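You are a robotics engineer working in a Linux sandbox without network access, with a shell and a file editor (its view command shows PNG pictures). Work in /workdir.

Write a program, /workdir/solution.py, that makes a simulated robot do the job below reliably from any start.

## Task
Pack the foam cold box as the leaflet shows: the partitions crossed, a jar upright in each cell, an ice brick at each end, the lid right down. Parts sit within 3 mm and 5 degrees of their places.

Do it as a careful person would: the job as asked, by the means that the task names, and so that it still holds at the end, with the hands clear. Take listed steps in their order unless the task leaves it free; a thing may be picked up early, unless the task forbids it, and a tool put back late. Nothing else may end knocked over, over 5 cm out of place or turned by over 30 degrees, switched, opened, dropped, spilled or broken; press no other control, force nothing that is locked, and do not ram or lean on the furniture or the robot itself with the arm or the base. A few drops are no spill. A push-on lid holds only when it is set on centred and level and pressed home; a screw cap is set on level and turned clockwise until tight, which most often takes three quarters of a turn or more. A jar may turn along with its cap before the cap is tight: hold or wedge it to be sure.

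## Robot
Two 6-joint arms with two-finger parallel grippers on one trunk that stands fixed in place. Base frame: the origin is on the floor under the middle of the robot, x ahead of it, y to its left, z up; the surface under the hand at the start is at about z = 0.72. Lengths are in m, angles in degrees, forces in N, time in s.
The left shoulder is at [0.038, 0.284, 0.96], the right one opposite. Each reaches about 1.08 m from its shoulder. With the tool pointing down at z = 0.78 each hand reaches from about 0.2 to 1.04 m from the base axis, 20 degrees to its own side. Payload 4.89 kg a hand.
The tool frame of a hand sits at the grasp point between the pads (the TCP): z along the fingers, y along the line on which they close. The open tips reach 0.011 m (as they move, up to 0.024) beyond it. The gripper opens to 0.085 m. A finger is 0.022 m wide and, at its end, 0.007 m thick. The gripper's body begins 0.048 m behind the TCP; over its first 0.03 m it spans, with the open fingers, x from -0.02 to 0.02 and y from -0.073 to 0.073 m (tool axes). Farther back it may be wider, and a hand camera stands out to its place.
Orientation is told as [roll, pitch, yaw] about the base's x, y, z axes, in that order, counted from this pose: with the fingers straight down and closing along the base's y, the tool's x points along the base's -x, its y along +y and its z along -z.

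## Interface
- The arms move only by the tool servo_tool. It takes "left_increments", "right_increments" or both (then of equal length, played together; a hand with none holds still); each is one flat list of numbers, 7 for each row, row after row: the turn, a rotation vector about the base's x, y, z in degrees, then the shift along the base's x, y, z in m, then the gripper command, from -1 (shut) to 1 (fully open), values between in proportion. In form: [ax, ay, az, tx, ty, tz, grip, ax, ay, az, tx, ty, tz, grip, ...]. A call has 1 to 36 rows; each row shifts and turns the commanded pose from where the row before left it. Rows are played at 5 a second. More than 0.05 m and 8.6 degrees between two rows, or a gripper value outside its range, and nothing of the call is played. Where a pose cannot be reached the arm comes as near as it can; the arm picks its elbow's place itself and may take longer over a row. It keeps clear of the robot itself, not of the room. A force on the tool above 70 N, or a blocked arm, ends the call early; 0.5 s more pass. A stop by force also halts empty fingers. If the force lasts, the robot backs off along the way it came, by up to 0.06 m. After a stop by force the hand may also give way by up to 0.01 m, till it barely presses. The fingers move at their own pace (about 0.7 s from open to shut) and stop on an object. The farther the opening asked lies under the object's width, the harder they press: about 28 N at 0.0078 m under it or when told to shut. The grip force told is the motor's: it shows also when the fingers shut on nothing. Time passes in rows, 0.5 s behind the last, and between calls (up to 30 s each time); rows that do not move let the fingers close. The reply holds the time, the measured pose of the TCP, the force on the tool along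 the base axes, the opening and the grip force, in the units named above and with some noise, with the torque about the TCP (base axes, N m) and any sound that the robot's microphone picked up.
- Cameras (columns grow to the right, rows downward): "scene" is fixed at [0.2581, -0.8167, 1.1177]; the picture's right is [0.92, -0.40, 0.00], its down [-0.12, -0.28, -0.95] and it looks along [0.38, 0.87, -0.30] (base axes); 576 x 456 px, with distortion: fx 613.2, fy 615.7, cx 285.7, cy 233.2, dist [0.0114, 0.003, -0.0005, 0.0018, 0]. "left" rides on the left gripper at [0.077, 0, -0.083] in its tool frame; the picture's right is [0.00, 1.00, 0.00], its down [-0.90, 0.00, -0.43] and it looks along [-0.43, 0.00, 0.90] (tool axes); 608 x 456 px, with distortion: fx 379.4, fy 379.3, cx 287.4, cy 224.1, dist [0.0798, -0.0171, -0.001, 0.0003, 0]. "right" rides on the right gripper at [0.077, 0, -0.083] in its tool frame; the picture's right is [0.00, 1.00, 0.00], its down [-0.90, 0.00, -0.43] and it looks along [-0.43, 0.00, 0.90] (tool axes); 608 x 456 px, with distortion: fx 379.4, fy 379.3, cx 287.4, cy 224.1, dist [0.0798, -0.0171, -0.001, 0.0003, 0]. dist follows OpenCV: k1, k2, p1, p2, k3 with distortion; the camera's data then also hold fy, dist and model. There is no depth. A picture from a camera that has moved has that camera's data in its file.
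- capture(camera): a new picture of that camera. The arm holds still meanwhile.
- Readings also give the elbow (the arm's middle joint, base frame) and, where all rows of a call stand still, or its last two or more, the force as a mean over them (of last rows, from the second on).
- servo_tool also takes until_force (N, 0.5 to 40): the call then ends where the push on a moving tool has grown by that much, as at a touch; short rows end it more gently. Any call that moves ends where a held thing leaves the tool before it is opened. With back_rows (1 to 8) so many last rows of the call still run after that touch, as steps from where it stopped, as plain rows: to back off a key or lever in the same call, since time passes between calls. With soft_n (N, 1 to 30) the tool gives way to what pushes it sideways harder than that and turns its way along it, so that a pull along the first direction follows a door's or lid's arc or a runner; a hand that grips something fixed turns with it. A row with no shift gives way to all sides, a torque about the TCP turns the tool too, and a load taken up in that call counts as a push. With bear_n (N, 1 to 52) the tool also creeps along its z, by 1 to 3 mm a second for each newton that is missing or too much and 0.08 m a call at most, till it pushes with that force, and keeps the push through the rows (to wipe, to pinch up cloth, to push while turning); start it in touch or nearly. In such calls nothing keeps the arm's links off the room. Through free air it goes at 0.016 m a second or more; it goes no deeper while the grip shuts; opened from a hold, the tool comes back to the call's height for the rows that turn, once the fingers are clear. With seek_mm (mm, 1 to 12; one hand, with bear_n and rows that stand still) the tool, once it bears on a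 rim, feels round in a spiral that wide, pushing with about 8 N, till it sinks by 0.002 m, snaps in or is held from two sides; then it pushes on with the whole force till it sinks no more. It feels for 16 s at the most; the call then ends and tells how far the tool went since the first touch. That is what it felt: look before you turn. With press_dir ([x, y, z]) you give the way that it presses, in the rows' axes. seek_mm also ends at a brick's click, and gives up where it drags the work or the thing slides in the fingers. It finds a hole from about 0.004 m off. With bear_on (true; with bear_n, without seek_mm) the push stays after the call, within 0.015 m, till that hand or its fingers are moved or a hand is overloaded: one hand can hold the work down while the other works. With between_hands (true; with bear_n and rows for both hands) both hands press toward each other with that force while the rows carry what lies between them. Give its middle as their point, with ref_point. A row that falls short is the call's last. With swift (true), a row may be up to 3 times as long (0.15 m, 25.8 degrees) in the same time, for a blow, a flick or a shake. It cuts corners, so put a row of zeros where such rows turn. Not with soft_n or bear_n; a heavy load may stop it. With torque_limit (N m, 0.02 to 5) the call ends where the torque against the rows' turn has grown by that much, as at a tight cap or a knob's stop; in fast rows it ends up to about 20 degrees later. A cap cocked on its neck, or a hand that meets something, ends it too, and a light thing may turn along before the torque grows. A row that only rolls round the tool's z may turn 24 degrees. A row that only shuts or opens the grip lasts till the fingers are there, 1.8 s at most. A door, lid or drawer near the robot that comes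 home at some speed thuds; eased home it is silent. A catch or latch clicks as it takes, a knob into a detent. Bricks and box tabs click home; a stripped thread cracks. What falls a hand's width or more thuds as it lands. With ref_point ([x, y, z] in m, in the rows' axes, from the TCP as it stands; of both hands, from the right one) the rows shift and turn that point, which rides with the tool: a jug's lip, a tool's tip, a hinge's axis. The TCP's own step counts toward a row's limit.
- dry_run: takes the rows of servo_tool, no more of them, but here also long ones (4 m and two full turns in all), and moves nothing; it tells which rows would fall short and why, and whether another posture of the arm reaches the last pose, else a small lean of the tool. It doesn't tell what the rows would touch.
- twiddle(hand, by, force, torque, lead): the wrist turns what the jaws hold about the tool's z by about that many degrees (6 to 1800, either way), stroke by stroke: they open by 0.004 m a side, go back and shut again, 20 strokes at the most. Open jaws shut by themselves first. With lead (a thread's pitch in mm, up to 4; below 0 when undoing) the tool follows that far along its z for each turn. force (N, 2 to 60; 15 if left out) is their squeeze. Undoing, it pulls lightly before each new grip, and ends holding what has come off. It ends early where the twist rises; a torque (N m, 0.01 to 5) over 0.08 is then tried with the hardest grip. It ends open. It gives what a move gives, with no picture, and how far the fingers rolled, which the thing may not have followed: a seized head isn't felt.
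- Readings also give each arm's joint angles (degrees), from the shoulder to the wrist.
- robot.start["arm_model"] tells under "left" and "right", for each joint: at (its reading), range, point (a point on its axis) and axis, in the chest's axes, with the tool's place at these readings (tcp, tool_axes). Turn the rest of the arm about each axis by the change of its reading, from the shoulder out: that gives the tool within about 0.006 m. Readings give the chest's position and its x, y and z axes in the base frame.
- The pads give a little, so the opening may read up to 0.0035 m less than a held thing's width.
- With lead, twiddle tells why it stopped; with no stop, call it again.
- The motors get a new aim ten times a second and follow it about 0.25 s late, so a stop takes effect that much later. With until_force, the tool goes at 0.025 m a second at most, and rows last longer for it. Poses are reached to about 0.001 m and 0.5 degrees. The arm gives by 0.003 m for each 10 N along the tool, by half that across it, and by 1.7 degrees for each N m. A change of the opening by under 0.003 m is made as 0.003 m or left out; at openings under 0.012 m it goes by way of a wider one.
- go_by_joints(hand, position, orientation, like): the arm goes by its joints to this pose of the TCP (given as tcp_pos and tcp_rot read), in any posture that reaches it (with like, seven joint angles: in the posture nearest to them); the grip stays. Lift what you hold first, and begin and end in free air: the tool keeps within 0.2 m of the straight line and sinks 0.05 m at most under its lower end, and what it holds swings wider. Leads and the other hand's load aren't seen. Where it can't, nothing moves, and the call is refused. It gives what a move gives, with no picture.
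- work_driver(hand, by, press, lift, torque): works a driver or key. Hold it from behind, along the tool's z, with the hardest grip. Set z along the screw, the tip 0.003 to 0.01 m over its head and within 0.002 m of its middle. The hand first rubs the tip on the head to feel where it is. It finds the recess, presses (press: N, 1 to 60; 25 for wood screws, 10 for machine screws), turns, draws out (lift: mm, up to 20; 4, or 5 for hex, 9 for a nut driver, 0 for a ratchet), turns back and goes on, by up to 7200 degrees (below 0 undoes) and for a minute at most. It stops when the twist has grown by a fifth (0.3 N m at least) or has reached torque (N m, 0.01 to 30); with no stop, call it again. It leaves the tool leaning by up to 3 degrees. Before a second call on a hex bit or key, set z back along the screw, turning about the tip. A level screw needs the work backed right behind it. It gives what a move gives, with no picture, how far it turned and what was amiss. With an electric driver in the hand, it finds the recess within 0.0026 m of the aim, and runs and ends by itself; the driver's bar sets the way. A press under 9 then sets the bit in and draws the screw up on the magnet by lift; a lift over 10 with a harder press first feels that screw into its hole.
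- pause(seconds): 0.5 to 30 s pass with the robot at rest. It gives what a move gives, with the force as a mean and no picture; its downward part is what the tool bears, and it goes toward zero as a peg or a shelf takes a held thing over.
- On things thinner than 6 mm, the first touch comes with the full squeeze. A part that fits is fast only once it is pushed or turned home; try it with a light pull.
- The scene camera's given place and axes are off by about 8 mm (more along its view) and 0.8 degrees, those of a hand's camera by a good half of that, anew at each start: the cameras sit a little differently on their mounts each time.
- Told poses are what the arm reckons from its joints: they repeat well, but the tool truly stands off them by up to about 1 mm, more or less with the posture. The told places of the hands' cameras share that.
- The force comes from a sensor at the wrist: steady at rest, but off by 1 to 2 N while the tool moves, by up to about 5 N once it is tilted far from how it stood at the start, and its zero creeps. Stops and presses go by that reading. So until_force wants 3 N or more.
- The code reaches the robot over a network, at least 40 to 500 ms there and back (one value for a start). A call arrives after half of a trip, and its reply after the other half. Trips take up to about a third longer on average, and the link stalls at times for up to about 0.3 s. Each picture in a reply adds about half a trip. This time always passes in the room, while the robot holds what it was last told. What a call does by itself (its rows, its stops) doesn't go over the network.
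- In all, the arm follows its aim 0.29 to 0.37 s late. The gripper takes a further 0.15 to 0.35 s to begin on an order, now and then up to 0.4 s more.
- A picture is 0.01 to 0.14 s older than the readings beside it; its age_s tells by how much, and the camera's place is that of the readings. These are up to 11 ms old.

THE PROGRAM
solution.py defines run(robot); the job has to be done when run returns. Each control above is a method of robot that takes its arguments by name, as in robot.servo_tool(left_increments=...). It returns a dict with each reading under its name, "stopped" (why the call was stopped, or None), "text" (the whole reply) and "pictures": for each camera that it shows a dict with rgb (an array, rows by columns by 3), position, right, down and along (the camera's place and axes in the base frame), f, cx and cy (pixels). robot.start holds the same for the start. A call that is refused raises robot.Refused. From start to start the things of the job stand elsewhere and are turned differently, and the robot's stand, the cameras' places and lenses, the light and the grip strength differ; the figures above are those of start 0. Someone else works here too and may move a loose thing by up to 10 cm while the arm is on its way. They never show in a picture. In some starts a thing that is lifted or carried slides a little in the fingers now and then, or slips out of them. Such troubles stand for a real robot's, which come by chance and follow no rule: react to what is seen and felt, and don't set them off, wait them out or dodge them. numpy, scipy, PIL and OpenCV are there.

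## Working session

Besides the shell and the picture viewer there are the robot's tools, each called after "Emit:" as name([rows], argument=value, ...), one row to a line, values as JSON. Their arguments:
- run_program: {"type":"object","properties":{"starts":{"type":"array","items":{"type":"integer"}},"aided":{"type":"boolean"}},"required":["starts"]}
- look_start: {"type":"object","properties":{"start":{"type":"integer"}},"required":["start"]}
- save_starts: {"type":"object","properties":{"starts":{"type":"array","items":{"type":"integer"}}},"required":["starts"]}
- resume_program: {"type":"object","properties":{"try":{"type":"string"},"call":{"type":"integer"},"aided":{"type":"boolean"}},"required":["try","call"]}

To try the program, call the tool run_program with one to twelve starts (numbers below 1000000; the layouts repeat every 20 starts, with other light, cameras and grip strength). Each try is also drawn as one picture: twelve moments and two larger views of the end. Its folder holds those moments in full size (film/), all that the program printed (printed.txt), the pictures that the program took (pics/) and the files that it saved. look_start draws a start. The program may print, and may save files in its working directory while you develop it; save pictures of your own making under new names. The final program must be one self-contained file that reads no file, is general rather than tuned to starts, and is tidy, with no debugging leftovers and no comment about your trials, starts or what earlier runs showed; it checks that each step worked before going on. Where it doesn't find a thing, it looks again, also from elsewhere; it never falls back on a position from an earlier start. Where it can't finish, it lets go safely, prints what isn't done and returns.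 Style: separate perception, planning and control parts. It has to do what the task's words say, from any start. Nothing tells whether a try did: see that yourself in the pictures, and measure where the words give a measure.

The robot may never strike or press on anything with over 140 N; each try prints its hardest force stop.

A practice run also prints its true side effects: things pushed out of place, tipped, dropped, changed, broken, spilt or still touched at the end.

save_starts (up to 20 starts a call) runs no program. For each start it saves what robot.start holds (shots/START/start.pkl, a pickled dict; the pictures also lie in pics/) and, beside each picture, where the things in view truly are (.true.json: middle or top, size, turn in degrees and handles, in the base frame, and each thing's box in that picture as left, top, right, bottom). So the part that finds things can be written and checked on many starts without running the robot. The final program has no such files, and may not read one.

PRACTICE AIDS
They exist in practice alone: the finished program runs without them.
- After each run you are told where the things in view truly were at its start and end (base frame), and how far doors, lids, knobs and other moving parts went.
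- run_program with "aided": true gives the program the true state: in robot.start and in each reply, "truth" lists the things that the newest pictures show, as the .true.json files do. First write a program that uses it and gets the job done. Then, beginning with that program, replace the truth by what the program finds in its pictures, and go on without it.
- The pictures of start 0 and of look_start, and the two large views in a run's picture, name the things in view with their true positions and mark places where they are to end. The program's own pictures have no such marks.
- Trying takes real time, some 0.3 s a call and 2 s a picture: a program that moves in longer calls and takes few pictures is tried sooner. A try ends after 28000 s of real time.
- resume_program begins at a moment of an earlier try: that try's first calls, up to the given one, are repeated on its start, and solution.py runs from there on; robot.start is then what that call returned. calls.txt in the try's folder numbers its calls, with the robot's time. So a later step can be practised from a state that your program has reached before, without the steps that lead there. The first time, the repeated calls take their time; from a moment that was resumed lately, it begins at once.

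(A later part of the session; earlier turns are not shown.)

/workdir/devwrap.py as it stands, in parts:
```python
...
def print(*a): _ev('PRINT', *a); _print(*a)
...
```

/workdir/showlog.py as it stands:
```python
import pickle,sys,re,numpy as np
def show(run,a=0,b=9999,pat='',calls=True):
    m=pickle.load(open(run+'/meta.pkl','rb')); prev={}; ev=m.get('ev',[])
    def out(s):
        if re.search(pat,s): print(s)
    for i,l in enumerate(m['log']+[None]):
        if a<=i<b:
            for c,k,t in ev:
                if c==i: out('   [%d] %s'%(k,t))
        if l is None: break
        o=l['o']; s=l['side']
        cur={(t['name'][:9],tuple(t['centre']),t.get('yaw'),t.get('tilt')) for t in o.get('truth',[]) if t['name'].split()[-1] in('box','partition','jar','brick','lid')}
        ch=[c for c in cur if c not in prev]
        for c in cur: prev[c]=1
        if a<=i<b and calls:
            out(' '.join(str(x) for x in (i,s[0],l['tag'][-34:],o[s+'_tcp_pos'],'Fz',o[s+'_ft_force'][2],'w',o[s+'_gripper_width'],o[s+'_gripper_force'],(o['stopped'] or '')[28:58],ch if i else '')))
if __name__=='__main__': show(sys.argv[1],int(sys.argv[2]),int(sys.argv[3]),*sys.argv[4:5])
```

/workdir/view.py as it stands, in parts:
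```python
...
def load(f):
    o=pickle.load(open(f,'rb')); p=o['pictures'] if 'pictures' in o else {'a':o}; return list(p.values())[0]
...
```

Emit:
run_program(starts=[12,13,14,15,16,18,19,20,21,22,77,87], aided=true)

```text
start 12: the program ran to its end; ended at 864 s after 365 calls; force stops 0; side effects: none; picture: runs/034_start12/film.png
truly, at the start (base frame, m): foam cold box middle [0.691, -0.043, 0.755], turned -90.0 degrees; short partition middle [0.615, 0.297, 0.754], turned -88.0 degrees; long partition middle [0.667, 0.299, 0.754], turned -88.0 degrees; crab roe jar middle [0.693, -0.245, 0.76], turned -96.0 degrees; crab roe jar middle [0.685, -0.329, 0.76], turned -96.0 degrees; crab roe jar middle [0.612, -0.237, 0.76], turned -96.0 degrees; crab roe jar middle [0.603, -0.32, 0.76], turned -96.0 degrees; blue ice brick middle [0.803, -0.258, 0.759], turned -96.0 degrees; blue ice brick middle [0.794, -0.338, 0.759], turned -96.0 degrees; foam lid middle [0.793, 0.305, 0.759], turned -88.0 degrees; jar tray middle [0.714, -0.289, 0.727], turned -96.0 degrees; red tape gun middle [0.704, -0.486, 0.749], turned 2.0 degrees; new waybill label middle [0.645, -0.615, 0.795], turned -90.0 degrees; label feeder middle [0.671, -0.615, 0.757], turned -90.0 degrees; partition rack middle [0.735, 0.302, 0.732], turned -88.0 degrees
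truly, at the end (base frame, m): foam cold box middle [0.692, -0.044, 0.755], turned -89.0 degrees; foam lid middle [0.692, -0.044, 0.812], turned -89.0 degrees; new waybill label middle [0.645, -0.615, 0.795], turned -90.0 degrees; red tape gun middle [0.704, -0.486, 0.749], turned 2.0 degrees; label feeder middle [0.671, -0.615, 0.757], turned -90.0 degrees; jar tray middle [0.714, -0.289, 0.727], turned -96.0 degrees; partition rack middle [0.735, 0.302, 0.732], turned -88.0 degrees
Setback: the jar slipped out of the fingers.
Setback: the ice brick slipped out of the fingers.
Done: the box is packed and the lid is right down.

start 13: the program ran to its end; ended at 652 s after 362 calls; force stops 0; side effects: none; picture: runs/034_start13/film.png
truly, at the start (base frame, m): foam cold box middle [0.706, 0.009, 0.755], turned -83.0 degrees; short partition middle [0.649, 0.348, 0.754], turned -88.0 degrees; long partition middle [0.701, 0.35, 0.754], turned -88.0 degrees; crab roe jar middle [0.739, -0.209, 0.76], turned -84.0 degrees; crab roe jar middle [0.748, -0.293, 0.76], turned -84.0 degrees; crab roe jar middle [0.658, -0.217, 0.76], turned -84.0 degrees; crab roe jar middle [0.666, -0.301, 0.76], turned -84.0 degrees; blue ice brick middle [0.849, -0.2, 0.759], turned -84.0 degrees; blue ice brick middle [0.857, -0.28, 0.759], turned -84.0 degrees; foam lid middle [0.827, 0.355, 0.759], turned -88.0 degrees; red tape gun middle [0.753, -0.436, 0.749], turned 2.0 degrees; jar tray middle [0.768, -0.248, 0.727], turned -84.0 degrees; new waybill label middle [0.695, -0.565, 0.795], turned -90.0 degrees; label feeder middle [0.721, -0.565, 0.757], turned -90.0 degrees; partition rack middle [0.769, 0.353, 0.732], turned -88.0 degrees
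truly, at the end (base frame, m): foam cold box middle [0.707, 0.009, 0.755], turned -83.0 degrees; foam lid middle [0.707, 0.009, 0.812], turned -83.0 degrees; new waybill label middle [0.695, -0.565, 0.795], turned -90.0 degrees; label feeder middle [0.721, -0.565, 0.757], turned -90.0 degrees; red tape gun middle [0.753, -0.436, 0.749], turned 2.0 degrees
truly, parts that move: new brown carton left bottom flap turns from 90 (shut) to 0 (open) degrees: 0 at the start, 0 to 0 on the way, 0 at the end; new brown carton front bottom flap turns from 90 (shut) to 0 (open) degrees: 0 at the start, 0 to 0 on the way, 0 at the end; new brown carton back bottom flap turns from 90 (shut) to 0 (open) degrees: 0 at the start, 0 to 0 on the way, 0 at the end; new brown carton right bottom flap turns from 90 (shut) to 0 (open) degrees: -0 at the start, -0 to -0 on the way, -0 at the end
Setback: the short partition slipped out of the fingers.
Setback: the jar slipped out of the fingers.
Setback: the jar slipped out of the fingers.
Setback: the ice brick slipped out of the fingers.
Done: the box is packed and the lid is right down.

start 14: the program ran to its end; ended at 1198 s after 453 calls; force stops 0; side effects: none; picture: runs/034_start14/film.png
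truly, at the start (base frame, m): foam cold box middle [0.662, -0.053, 0.755], turned -90.0 degrees; short partition middle [0.563, 0.3, 0.754], turned -95.0 degrees; long partition middle [0.615, 0.295, 0.754], turned -95.0 degrees; crab roe jar middle [0.682, -0.249, 0.76], turned -93.0 degrees; crab roe jar middle [0.677, -0.333, 0.76], turned -93.0 degrees; crab roe jar middle [0.6, -0.244, 0.76], turned -93.0 degrees; crab roe jar middle [0.595, -0.328, 0.76], turned -93.0 degrees; blue ice brick middle [0.792, -0.257, 0.759], turned -93.0 degrees; blue ice brick middle [0.787, -0.337, 0.759], turned -93.0 degrees; foam lid middle [0.74, 0.283, 0.759], turned -95.0 degrees; red tape gun middle [0.703, -0.486, 0.749], turned 2.0 degrees; jar tray middle [0.705, -0.292, 0.727], turned -93.0 degrees; new waybill label middle [0.645, -0.615, 0.795], turned -90.0 degrees; label feeder middle [0.671, -0.615, 0.757], turned -90.0 degrees; partition rack middle [0.683, 0.289, 0.732], turned -95.0 degrees
truly, at the end (base frame, m): foam cold box middle [0.663, -0.053, 0.755], turned -90.0 degrees; foam lid middle [0.662, -0.053, 0.812], turned -90.0 degrees; new waybill label middle [0.645, -0.615, 0.795], turned -90.0 degrees; red tape gun middle [0.701, -0.488, 0.749], turned 1.0 degrees; label feeder middle [0.671, -0.615, 0.757], turned -90.0 degrees; partition rack middle [0.682, 0.289, 0.732], turned -95.0 degrees; jar tray middle [0.704, -0.293, 0.727], turned -93.0 degrees
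Setback: the jar slipped out of the fingers.
Setback: the ice brick slipped out of the fingers.
Done: the box is packed and the lid is right down.

start 15: the program ran to its end; ended at 625 s after 307 calls; force stops 0; side effects: none; picture: runs/034_start15/film.png
truly, at the start (base frame, m): foam cold box middle [0.709, -0.042, 0.755], turned -86.0 degrees; short partition middle [0.572, 0.285, 0.754], turned -92.0 degrees; long partition middle [0.624, 0.284, 0.754], turned -92.0 degrees; crab roe jar middle [0.69, -0.254, 0.76], turned -90.0 degrees; crab roe jar middle [0.69, -0.338, 0.76], turned -90.0 degrees; crab roe jar middle [0.608, -0.254, 0.76], turned -90.0 degrees; crab roe jar middle [0.608, -0.338, 0.76], turned -90.0 degrees; blue ice brick middle [0.8, -0.256, 0.759], turned -90.0 degrees; blue ice brick middle [0.8, -0.336, 0.759], turned -90.0 degrees; foam lid middle [0.75, 0.28, 0.759], turned -92.0 degrees; partition rack middle [0.692, 0.282, 0.732], turned -92.0 degrees; red tape gun middle [0.703, -0.486, 0.749], turned 2.0 degrees; new waybill label middle [0.645, -0.615, 0.795], turned -90.0 degrees; jar tray middle [0.715, -0.296, 0.727], turned -90.0 degrees; label feeder middle [0.671, -0.615, 0.757], turned -90.0 degrees
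truly, at the end (base frame, m): foam cold box middle [0.71, -0.042, 0.755], turned -86.0 degrees; foam lid middle [0.71, -0.042, 0.812], turned -86.0 degrees; new waybill label middle [0.645, -0.615, 0.795], turned -90.0 degrees; red tape gun middle [0.703, -0.486, 0.749], turned 2.0 degrees; label feeder middle [0.671, -0.615, 0.757], turned -90.0 degrees; partition rack middle [0.692, 0.282, 0.732], turned -92.0 degrees; jar tray middle [0.72, -0.296, 0.727], turned -90.0 degrees
Setback: the jar slipped out of the fingers.
Setback: the ice brick slipped out of the fingers.
Done: the box is packed and the lid is right down.

start 16: the program ran to its end; ended at 930 s after 407 calls; force stops 0; side effects: none; picture: runs/034_start16/film.png
truly, at the start (base frame, m): foam cold box middle [0.718, -0.042, 0.755], turned -90.0 degrees; short partition middle [0.567, 0.307, 0.754], turned -98.0 degrees; long partition middle [0.619, 0.3, 0.754], turned -98.0 degrees; crab roe jar middle [0.665, -0.26, 0.76], turned -93.0 degrees; crab roe jar middle [0.66, -0.344, 0.76], turned -93.0 degrees; crab roe jar middle [0.583, -0.256, 0.76], turned -93.0 degrees; crab roe jar middle [0.578, -0.34, 0.76], turned -93.0 degrees; blue ice brick middle [0.774, -0.268, 0.759], turned -93.0 degrees; blue ice brick middle [0.77, -0.348, 0.759], turned -93.0 degrees; foam lid middle [0.741, 0.315, 0.759], turned -89.0 degrees; red tape gun middle [0.704, -0.486, 0.749], turned 2.0 degrees; jar tray middle [0.687, -0.304, 0.727], turned -93.0 degrees; new waybill label middle [0.645, -0.615, 0.795], turned -90.0 degrees; partition rack middle [0.686, 0.29, 0.732], turned -98.0 degrees; label feeder middle [0.671, -0.615, 0.757], turned -90.0 degrees
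truly, at the end (base frame, m): foam cold box middle [0.718, -0.042, 0.755], turned -90.0 degrees; foam lid middle [0.717, -0.043, 0.812], turned -90.0 degrees; new waybill label middle [0.645, -0.615, 0.795], turned -90.0 degrees; red tape gun middle [0.704, -0.486, 0.749], turned 2.0 degrees; label feeder middle [0.671, -0.615, 0.757], turned -90.0 degrees; jar tray middle [0.688, -0.304, 0.727], turned -93.0 degrees; partition rack middle [0.686, 0.29, 0.732], turned -98.0 degrees
Setback: the jar slipped out of the fingers.
Setback: the ice brick slipped out of the fingers.
Setback: no ice brick is to be seen within reach.
Done: the box is packed and the lid is right down.

start 18: the program ran to its end; ended at 744 s after 326 calls; force stops 0; side effects: none; picture: runs/034_start18/film.png
truly, at the start (base frame, m): foam cold box middle [0.738, 0.055, 0.755], turned -109.0 degrees; short partition middle [0.615, 0.394, 0.754], turned -92.0 degrees; long partition middle [0.667, 0.392, 0.754], turned -92.0 degrees; crab roe jar middle [0.709, -0.163, 0.76], turned -93.0 degrees; crab roe jar middle [0.705, -0.247, 0.76], turned -93.0 degrees; crab roe jar middle [0.627, -0.159, 0.76], turned -93.0 degrees; crab roe jar middle [0.623, -0.243, 0.76], turned -93.0 degrees; blue ice brick middle [0.819, -0.171, 0.759], turned -93.0 degrees; blue ice brick middle [0.814, -0.251, 0.759], turned -93.0 degrees; foam lid middle [0.793, 0.387, 0.759], turned -92.0 degrees; jar tray middle [0.732, -0.207, 0.727], turned -93.0 degrees; new waybill label middle [0.695, -0.515, 0.795], turned -90.0 degrees; red tape gun middle [0.753, -0.386, 0.749], turned 2.0 degrees
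truly, at the end (base frame, m): foam cold box middle [0.739, 0.054, 0.755], turned -109.0 degrees; foam lid middle [0.74, 0.054, 0.812], turned -109.0 degrees; new waybill label middle [0.695, -0.515, 0.795], turned -90.0 degrees; label feeder middle [0.721, -0.515, 0.757], turned -90.0 degrees; partition rack middle [0.735, 0.389, 0.732], turned -92.0 degrees; red tape gun middle [0.753, -0.386, 0.749], turned 2.0 degrees
Setback: the jar slipped out of the fingers.
Setback: the ice brick slipped out of the fingers.
Done: the box is packed and the lid is right down.

start 19: the program ran to its end; ended at 910 s after 384 calls; force stops 0; side effects: none; picture: runs/034_start19/film.png
truly, at the start (base frame, m): foam cold box middle [0.686, -0.044, 0.755], turned -111.0 degrees; short partition middle [0.582, 0.309, 0.754], turned -99.0 degrees; long partition middle [0.633, 0.302, 0.754], turned -99.0 degrees; crab roe jar middle [0.674, -0.26, 0.76], turned -93.0 degrees; crab roe jar middle [0.67, -0.344, 0.76], turned -93.0 degrees; crab roe jar middle [0.592, -0.256, 0.76], turned -93.0 degrees; crab roe jar middle [0.588, -0.34, 0.76], turned -93.0 degrees; blue ice brick middle [0.784, -0.268, 0.759], turned -93.0 degrees; blue ice brick middle [0.78, -0.348, 0.759], turned -93.0 degrees; foam lid middle [0.757, 0.283, 0.759], turned -99.0 degrees; red tape gun middle [0.704, -0.486, 0.749], turned 2.0 degrees; jar tray middle [0.697, -0.304, 0.727], turned -93.0 degrees; new waybill label middle [0.645, -0.615, 0.795], turned -90.0 degrees; label feeder middle [0.671, -0.615, 0.757], turned -90.0 degrees; partition rack middle [0.7, 0.291, 0.732], turned -99.0 degrees
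truly, at the end (base frame, m): foam cold box middle [0.685, -0.044, 0.755], turned -111.0 degrees; foam lid middle [0.685, -0.044, 0.812], turned -111.0 degrees; new waybill label middle [0.645, -0.615, 0.795], turned -90.0 degrees; red tape gun middle [0.704, -0.486, 0.749], turned 2.0 degrees; label feeder middle [0.671, -0.615, 0.757], turned -90.0 degrees; jar tray middle [0.697, -0.304, 0.727], turned -93.0 degrees; partition rack middle [0.698, 0.292, 0.732], turned -99.0 degrees
Setback: the jar slipped out of the fingers.
Setback: the ice brick slipped out of the fingers.
Done: the box is packed and the lid is right down.

start 20: the program ran to its end; ended at 663 s after 341 calls; force stops 0; side effects: none; picture: runs/034_start20/film.png
truly, at the start (base frame, m): foam cold box middle [0.659, -0.045, 0.755], turned -90.0 degrees; short partition middle [0.528, 0.301, 0.754], turned -93.0 degrees; long partition middle [0.58, 0.298, 0.754], turned -93.0 degrees; crab roe jar middle [0.607, -0.247, 0.76], turned -85.0 degrees; crab roe jar middle [0.614, -0.331, 0.76], turned -85.0 degrees; crab roe jar middle [0.525, -0.254, 0.76], turned -85.0 degrees; crab roe jar middle [0.532, -0.338, 0.76], turned -85.0 degrees; blue ice brick middle [0.717, -0.24, 0.759], turned -85.0 degrees; blue ice brick middle [0.723, -0.32, 0.759], turned -85.0 degrees; foam lid middle [0.706, 0.29, 0.759], turned -93.0 degrees; jar tray middle [0.635, -0.287, 0.727], turned -85.0 degrees; red tape gun middle [0.654, -0.486, 0.749], turned 2.0 degrees; new waybill label middle [0.595, -0.615, 0.795], turned -90.0 degrees; label feeder middle [0.621, -0.615, 0.757], turned -90.0 degrees; partition rack middle [0.648, 0.293, 0.732], turned -93.0 degrees
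truly, at the end (base frame, m): foam cold box middle [0.66, -0.044, 0.755], turned -90.0 degrees; foam lid middle [0.661, -0.045, 0.812], turned -90.0 degrees; new waybill label middle [0.595, -0.615, 0.795], turned -90.0 degrees; red tape gun middle [0.654, -0.486, 0.749], turned 2.0 degrees; label feeder middle [0.621, -0.615, 0.757], turned -90.0 degrees; jar tray middle [0.637, -0.287, 0.727], turned -85.0 degrees; partition rack middle [0.648, 0.293, 0.732], turned -93.0 degrees
Setback: the jar slipped out of the fingers.
Setback: the ice brick slipped out of the fingers.
Done: the box is packed and the lid is right down.

start 21: the program ran to its end; ended at 644 s after 308 calls; force stops 0; side effects: none; picture: runs/034_start21/film.png
truly, at the start (base frame, m): foam cold box middle [0.7, -0.04, 0.755], turned -90.0 degrees; short partition middle [0.586, 0.291, 0.754], turned -89.0 degrees; long partition middle [0.638, 0.292, 0.754], turned -89.0 degrees; crab roe jar middle [0.66, -0.248, 0.76], turned -96.0 degrees; crab roe jar middle [0.651, -0.332, 0.76], turned -96.0 degrees; crab roe jar middle [0.578, -0.24, 0.76], turned -96.0 degrees; crab roe jar middle [0.569, -0.323, 0.76], turned -96.0 degrees; blue ice brick middle [0.769, -0.262, 0.759], turned -96.0 degrees; blue ice brick middle [0.76, -0.342, 0.759], turned -96.0 degrees; foam lid middle [0.764, 0.295, 0.759], turned -89.0 degrees; jar tray middle [0.68, -0.293, 0.727], turned -96.0 degrees; red tape gun middle [0.704, -0.486, 0.749], turned 2.0 degrees; new waybill label middle [0.645, -0.615, 0.795], turned -90.0 degrees; label feeder middle [0.671, -0.615, 0.757], turned -90.0 degrees; partition rack middle [0.706, 0.294, 0.732], turned -89.0 degrees
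truly, at the end (base frame, m): foam cold box middle [0.699, -0.041, 0.755], turned -90.0 degrees; foam lid middle [0.699, -0.041, 0.812], turned -90.0 degrees; new waybill label middle [0.645, -0.615, 0.795], turned -90.0 degrees; red tape gun middle [0.704, -0.486, 0.749], turned 2.0 degrees; label feeder middle [0.671, -0.615, 0.757], turned -90.0 degrees; jar tray middle [0.682, -0.293, 0.727], turned -96.0 degrees; partition rack middle [0.706, 0.294, 0.732], turned -89.0 degrees
Setback: the jar slipped out of the fingers.
Setback: the ice brick slipped out of the fingers.
Done: the box is packed and the lid is right down.

start 22: the program ran to its end; ended at 701 s after 350 calls; force stops 0; side effects: none; picture: runs/034_start22/film.png
truly, at the start (base frame, m): foam cold box middle [0.742, -0.091, 0.755], turned -91.0 degrees; short partition middle [0.629, 0.255, 0.754], turned -91.0 degrees; long partition middle [0.681, 0.253, 0.754], turned -91.0 degrees; crab roe jar middle [0.725, -0.301, 0.76], turned -84.0 degrees; crab roe jar middle [0.733, -0.385, 0.76], turned -84.0 degrees; crab roe jar middle [0.643, -0.309, 0.76], turned -84.0 degrees; crab roe jar middle [0.652, -0.393, 0.76], turned -84.0 degrees; blue ice brick middle [0.834, -0.292, 0.759], turned -84.0 degrees; blue ice brick middle [0.842, -0.371, 0.759], turned -84.0 degrees; foam lid middle [0.807, 0.251, 0.759], turned -91.0 degrees; partition rack middle [0.749, 0.252, 0.732], turned -91.0 degrees; new waybill label middle [0.695, -0.665, 0.795], turned -90.0 degrees; red tape gun middle [0.754, -0.536, 0.749], turned 2.0 degrees; jar tray middle [0.754, -0.34, 0.727], turned -84.0 degrees; label feeder middle [0.721, -0.665, 0.757], turned -90.0 degrees
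truly, at the end (base frame, m): foam cold box middle [0.742, -0.091, 0.755], turned -90.0 degrees; foam lid middle [0.742, -0.091, 0.812], turned -90.0 degrees; new waybill label middle [0.695, -0.665, 0.795], turned -90.0 degrees
Setback: the jar slipped out of the fingers.
Setback: the ice brick slipped out of the fingers.
Done: the box is packed and the lid is right down.

start 77: the program ran to its end; ended at 655 s after 350 calls; force stops 0; side effects: none; picture: runs/034_start77/film.png
truly, at the start (base frame, m): foam cold box middle [0.7, -0.04, 0.755], turned -90.0 degrees; short partition middle [0.584, 0.302, 0.754], turned -97.0 degrees; long partition middle [0.636, 0.296, 0.754], turned -97.0 degrees; crab roe jar middle [0.658, -0.246, 0.76], turned -96.0 degrees; crab roe jar middle [0.649, -0.329, 0.76], turned -96.0 degrees; crab roe jar middle [0.577, -0.237, 0.76], turned -96.0 degrees; crab roe jar middle [0.568, -0.321, 0.76], turned -96.0 degrees; blue ice brick middle [0.767, -0.26, 0.759], turned -96.0 degrees; blue ice brick middle [0.759, -0.339, 0.759], turned -96.0 degrees; foam lid middle [0.796, 0.313, 0.759], turned -10.0 degrees; partition rack middle [0.703, 0.287, 0.732], turned -97.0 degrees; new waybill label middle [0.645, -0.615, 0.795], turned -90.0 degrees; red tape gun middle [0.704, -0.486, 0.749], turned 2.0 degrees; jar tray middle [0.679, -0.29, 0.727], turned -96.0 degrees; label feeder middle [0.671, -0.615, 0.757], turned -90.0 degrees
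truly, at the end (base frame, m): foam cold box middle [0.7, -0.04, 0.755], turned -90.0 degrees; foam lid middle [0.7, -0.04, 0.812], turned -90.0 degrees; new waybill label middle [0.645, -0.615, 0.795], turned -90.0 degrees; red tape gun middle [0.704, -0.486, 0.749], turned 2.0 degrees; label feeder middle [0.671, -0.615, 0.757], turned -90.0 degrees; jar tray middle [0.679, -0.29, 0.727], turned -96.0 degrees; partition rack middle [0.703, 0.287, 0.732], turned -97.0 degrees
Setback: the jar slipped out of the fingers.
Setback: the jar slipped out of the fingers.
Setback: the jar slipped out of the fingers.
Done: the box is packed and the lid is right down.

start 87: the program ran to its end; ended at 2147 s after 813 calls; force stops 0; side effects: none; picture: runs/034_start87/film.png
truly, at the start (base frame, m): foam cold box middle [0.72, 0.003, 0.755], turned -81.0 degrees; short partition middle [0.622, 0.342, 0.754], turned -92.0 degrees; long partition middle [0.674, 0.34, 0.754], turned -92.0 degrees; crab roe jar middle [0.732, -0.215, 0.76], turned -90.0 degrees; crab roe jar middle [0.731, -0.299, 0.76], turned -90.0 degrees; crab roe jar middle [0.65, -0.215, 0.76], turned -90.0 degrees; crab roe jar middle [0.649, -0.299, 0.76], turned -90.0 degrees; blue ice brick middle [0.842, -0.218, 0.759], turned -90.0 degrees; blue ice brick middle [0.841, -0.298, 0.759], turned -90.0 degrees; foam lid middle [0.8, 0.336, 0.759], turned -92.0 degrees; jar tray middle [0.756, -0.257, 0.727], turned -90.0 degrees; new waybill label middle [0.695, -0.565, 0.795], turned -90.0 degrees; red tape gun middle [0.754, -0.436, 0.749], turned 2.0 degrees; label feeder middle [0.721, -0.565, 0.757], turned -90.0 degrees; partition rack middle [0.742, 0.338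, 0.732], turned -92.0 degrees
truly, at the end (base frame, m): foam cold box middle [0.723, 0.002, 0.755], turned -81.0 degrees; foam lid middle [0.723, 0.002, 0.812], turned -81.0 degrees; new waybill label middle [0.695, -0.565, 0.795], turned -90.0 degrees; label feeder middle [0.721, -0.565, 0.757], turned -90.0 degrees; partition rack middle [0.742, 0.338, 0.732], turned -92.0 degrees; red tape gun middle [0.753, -0.437, 0.749], turned 2.0 degrees
Setback: the jar slipped out of the fingers.
Setback: the jar slipped out of the fingers.
Setback: the ice brick slipped out of the fingers.
Setback: the fingers did not get hold of the ice brick.
Setback: the fingers did not get hold of the ice brick.
Setback: the fingers did not get hold of the ice brick.
Setback: the fingers did not get hold of the ice brick.
Setback: the fingers did not get hold of the ice brick.
Setback: there is no room for the ice brick.
Setback: the lid is no longer where it was.
Setback: the lid slipped out of the fingers.
Done: the box is packed and the lid is right down.
```

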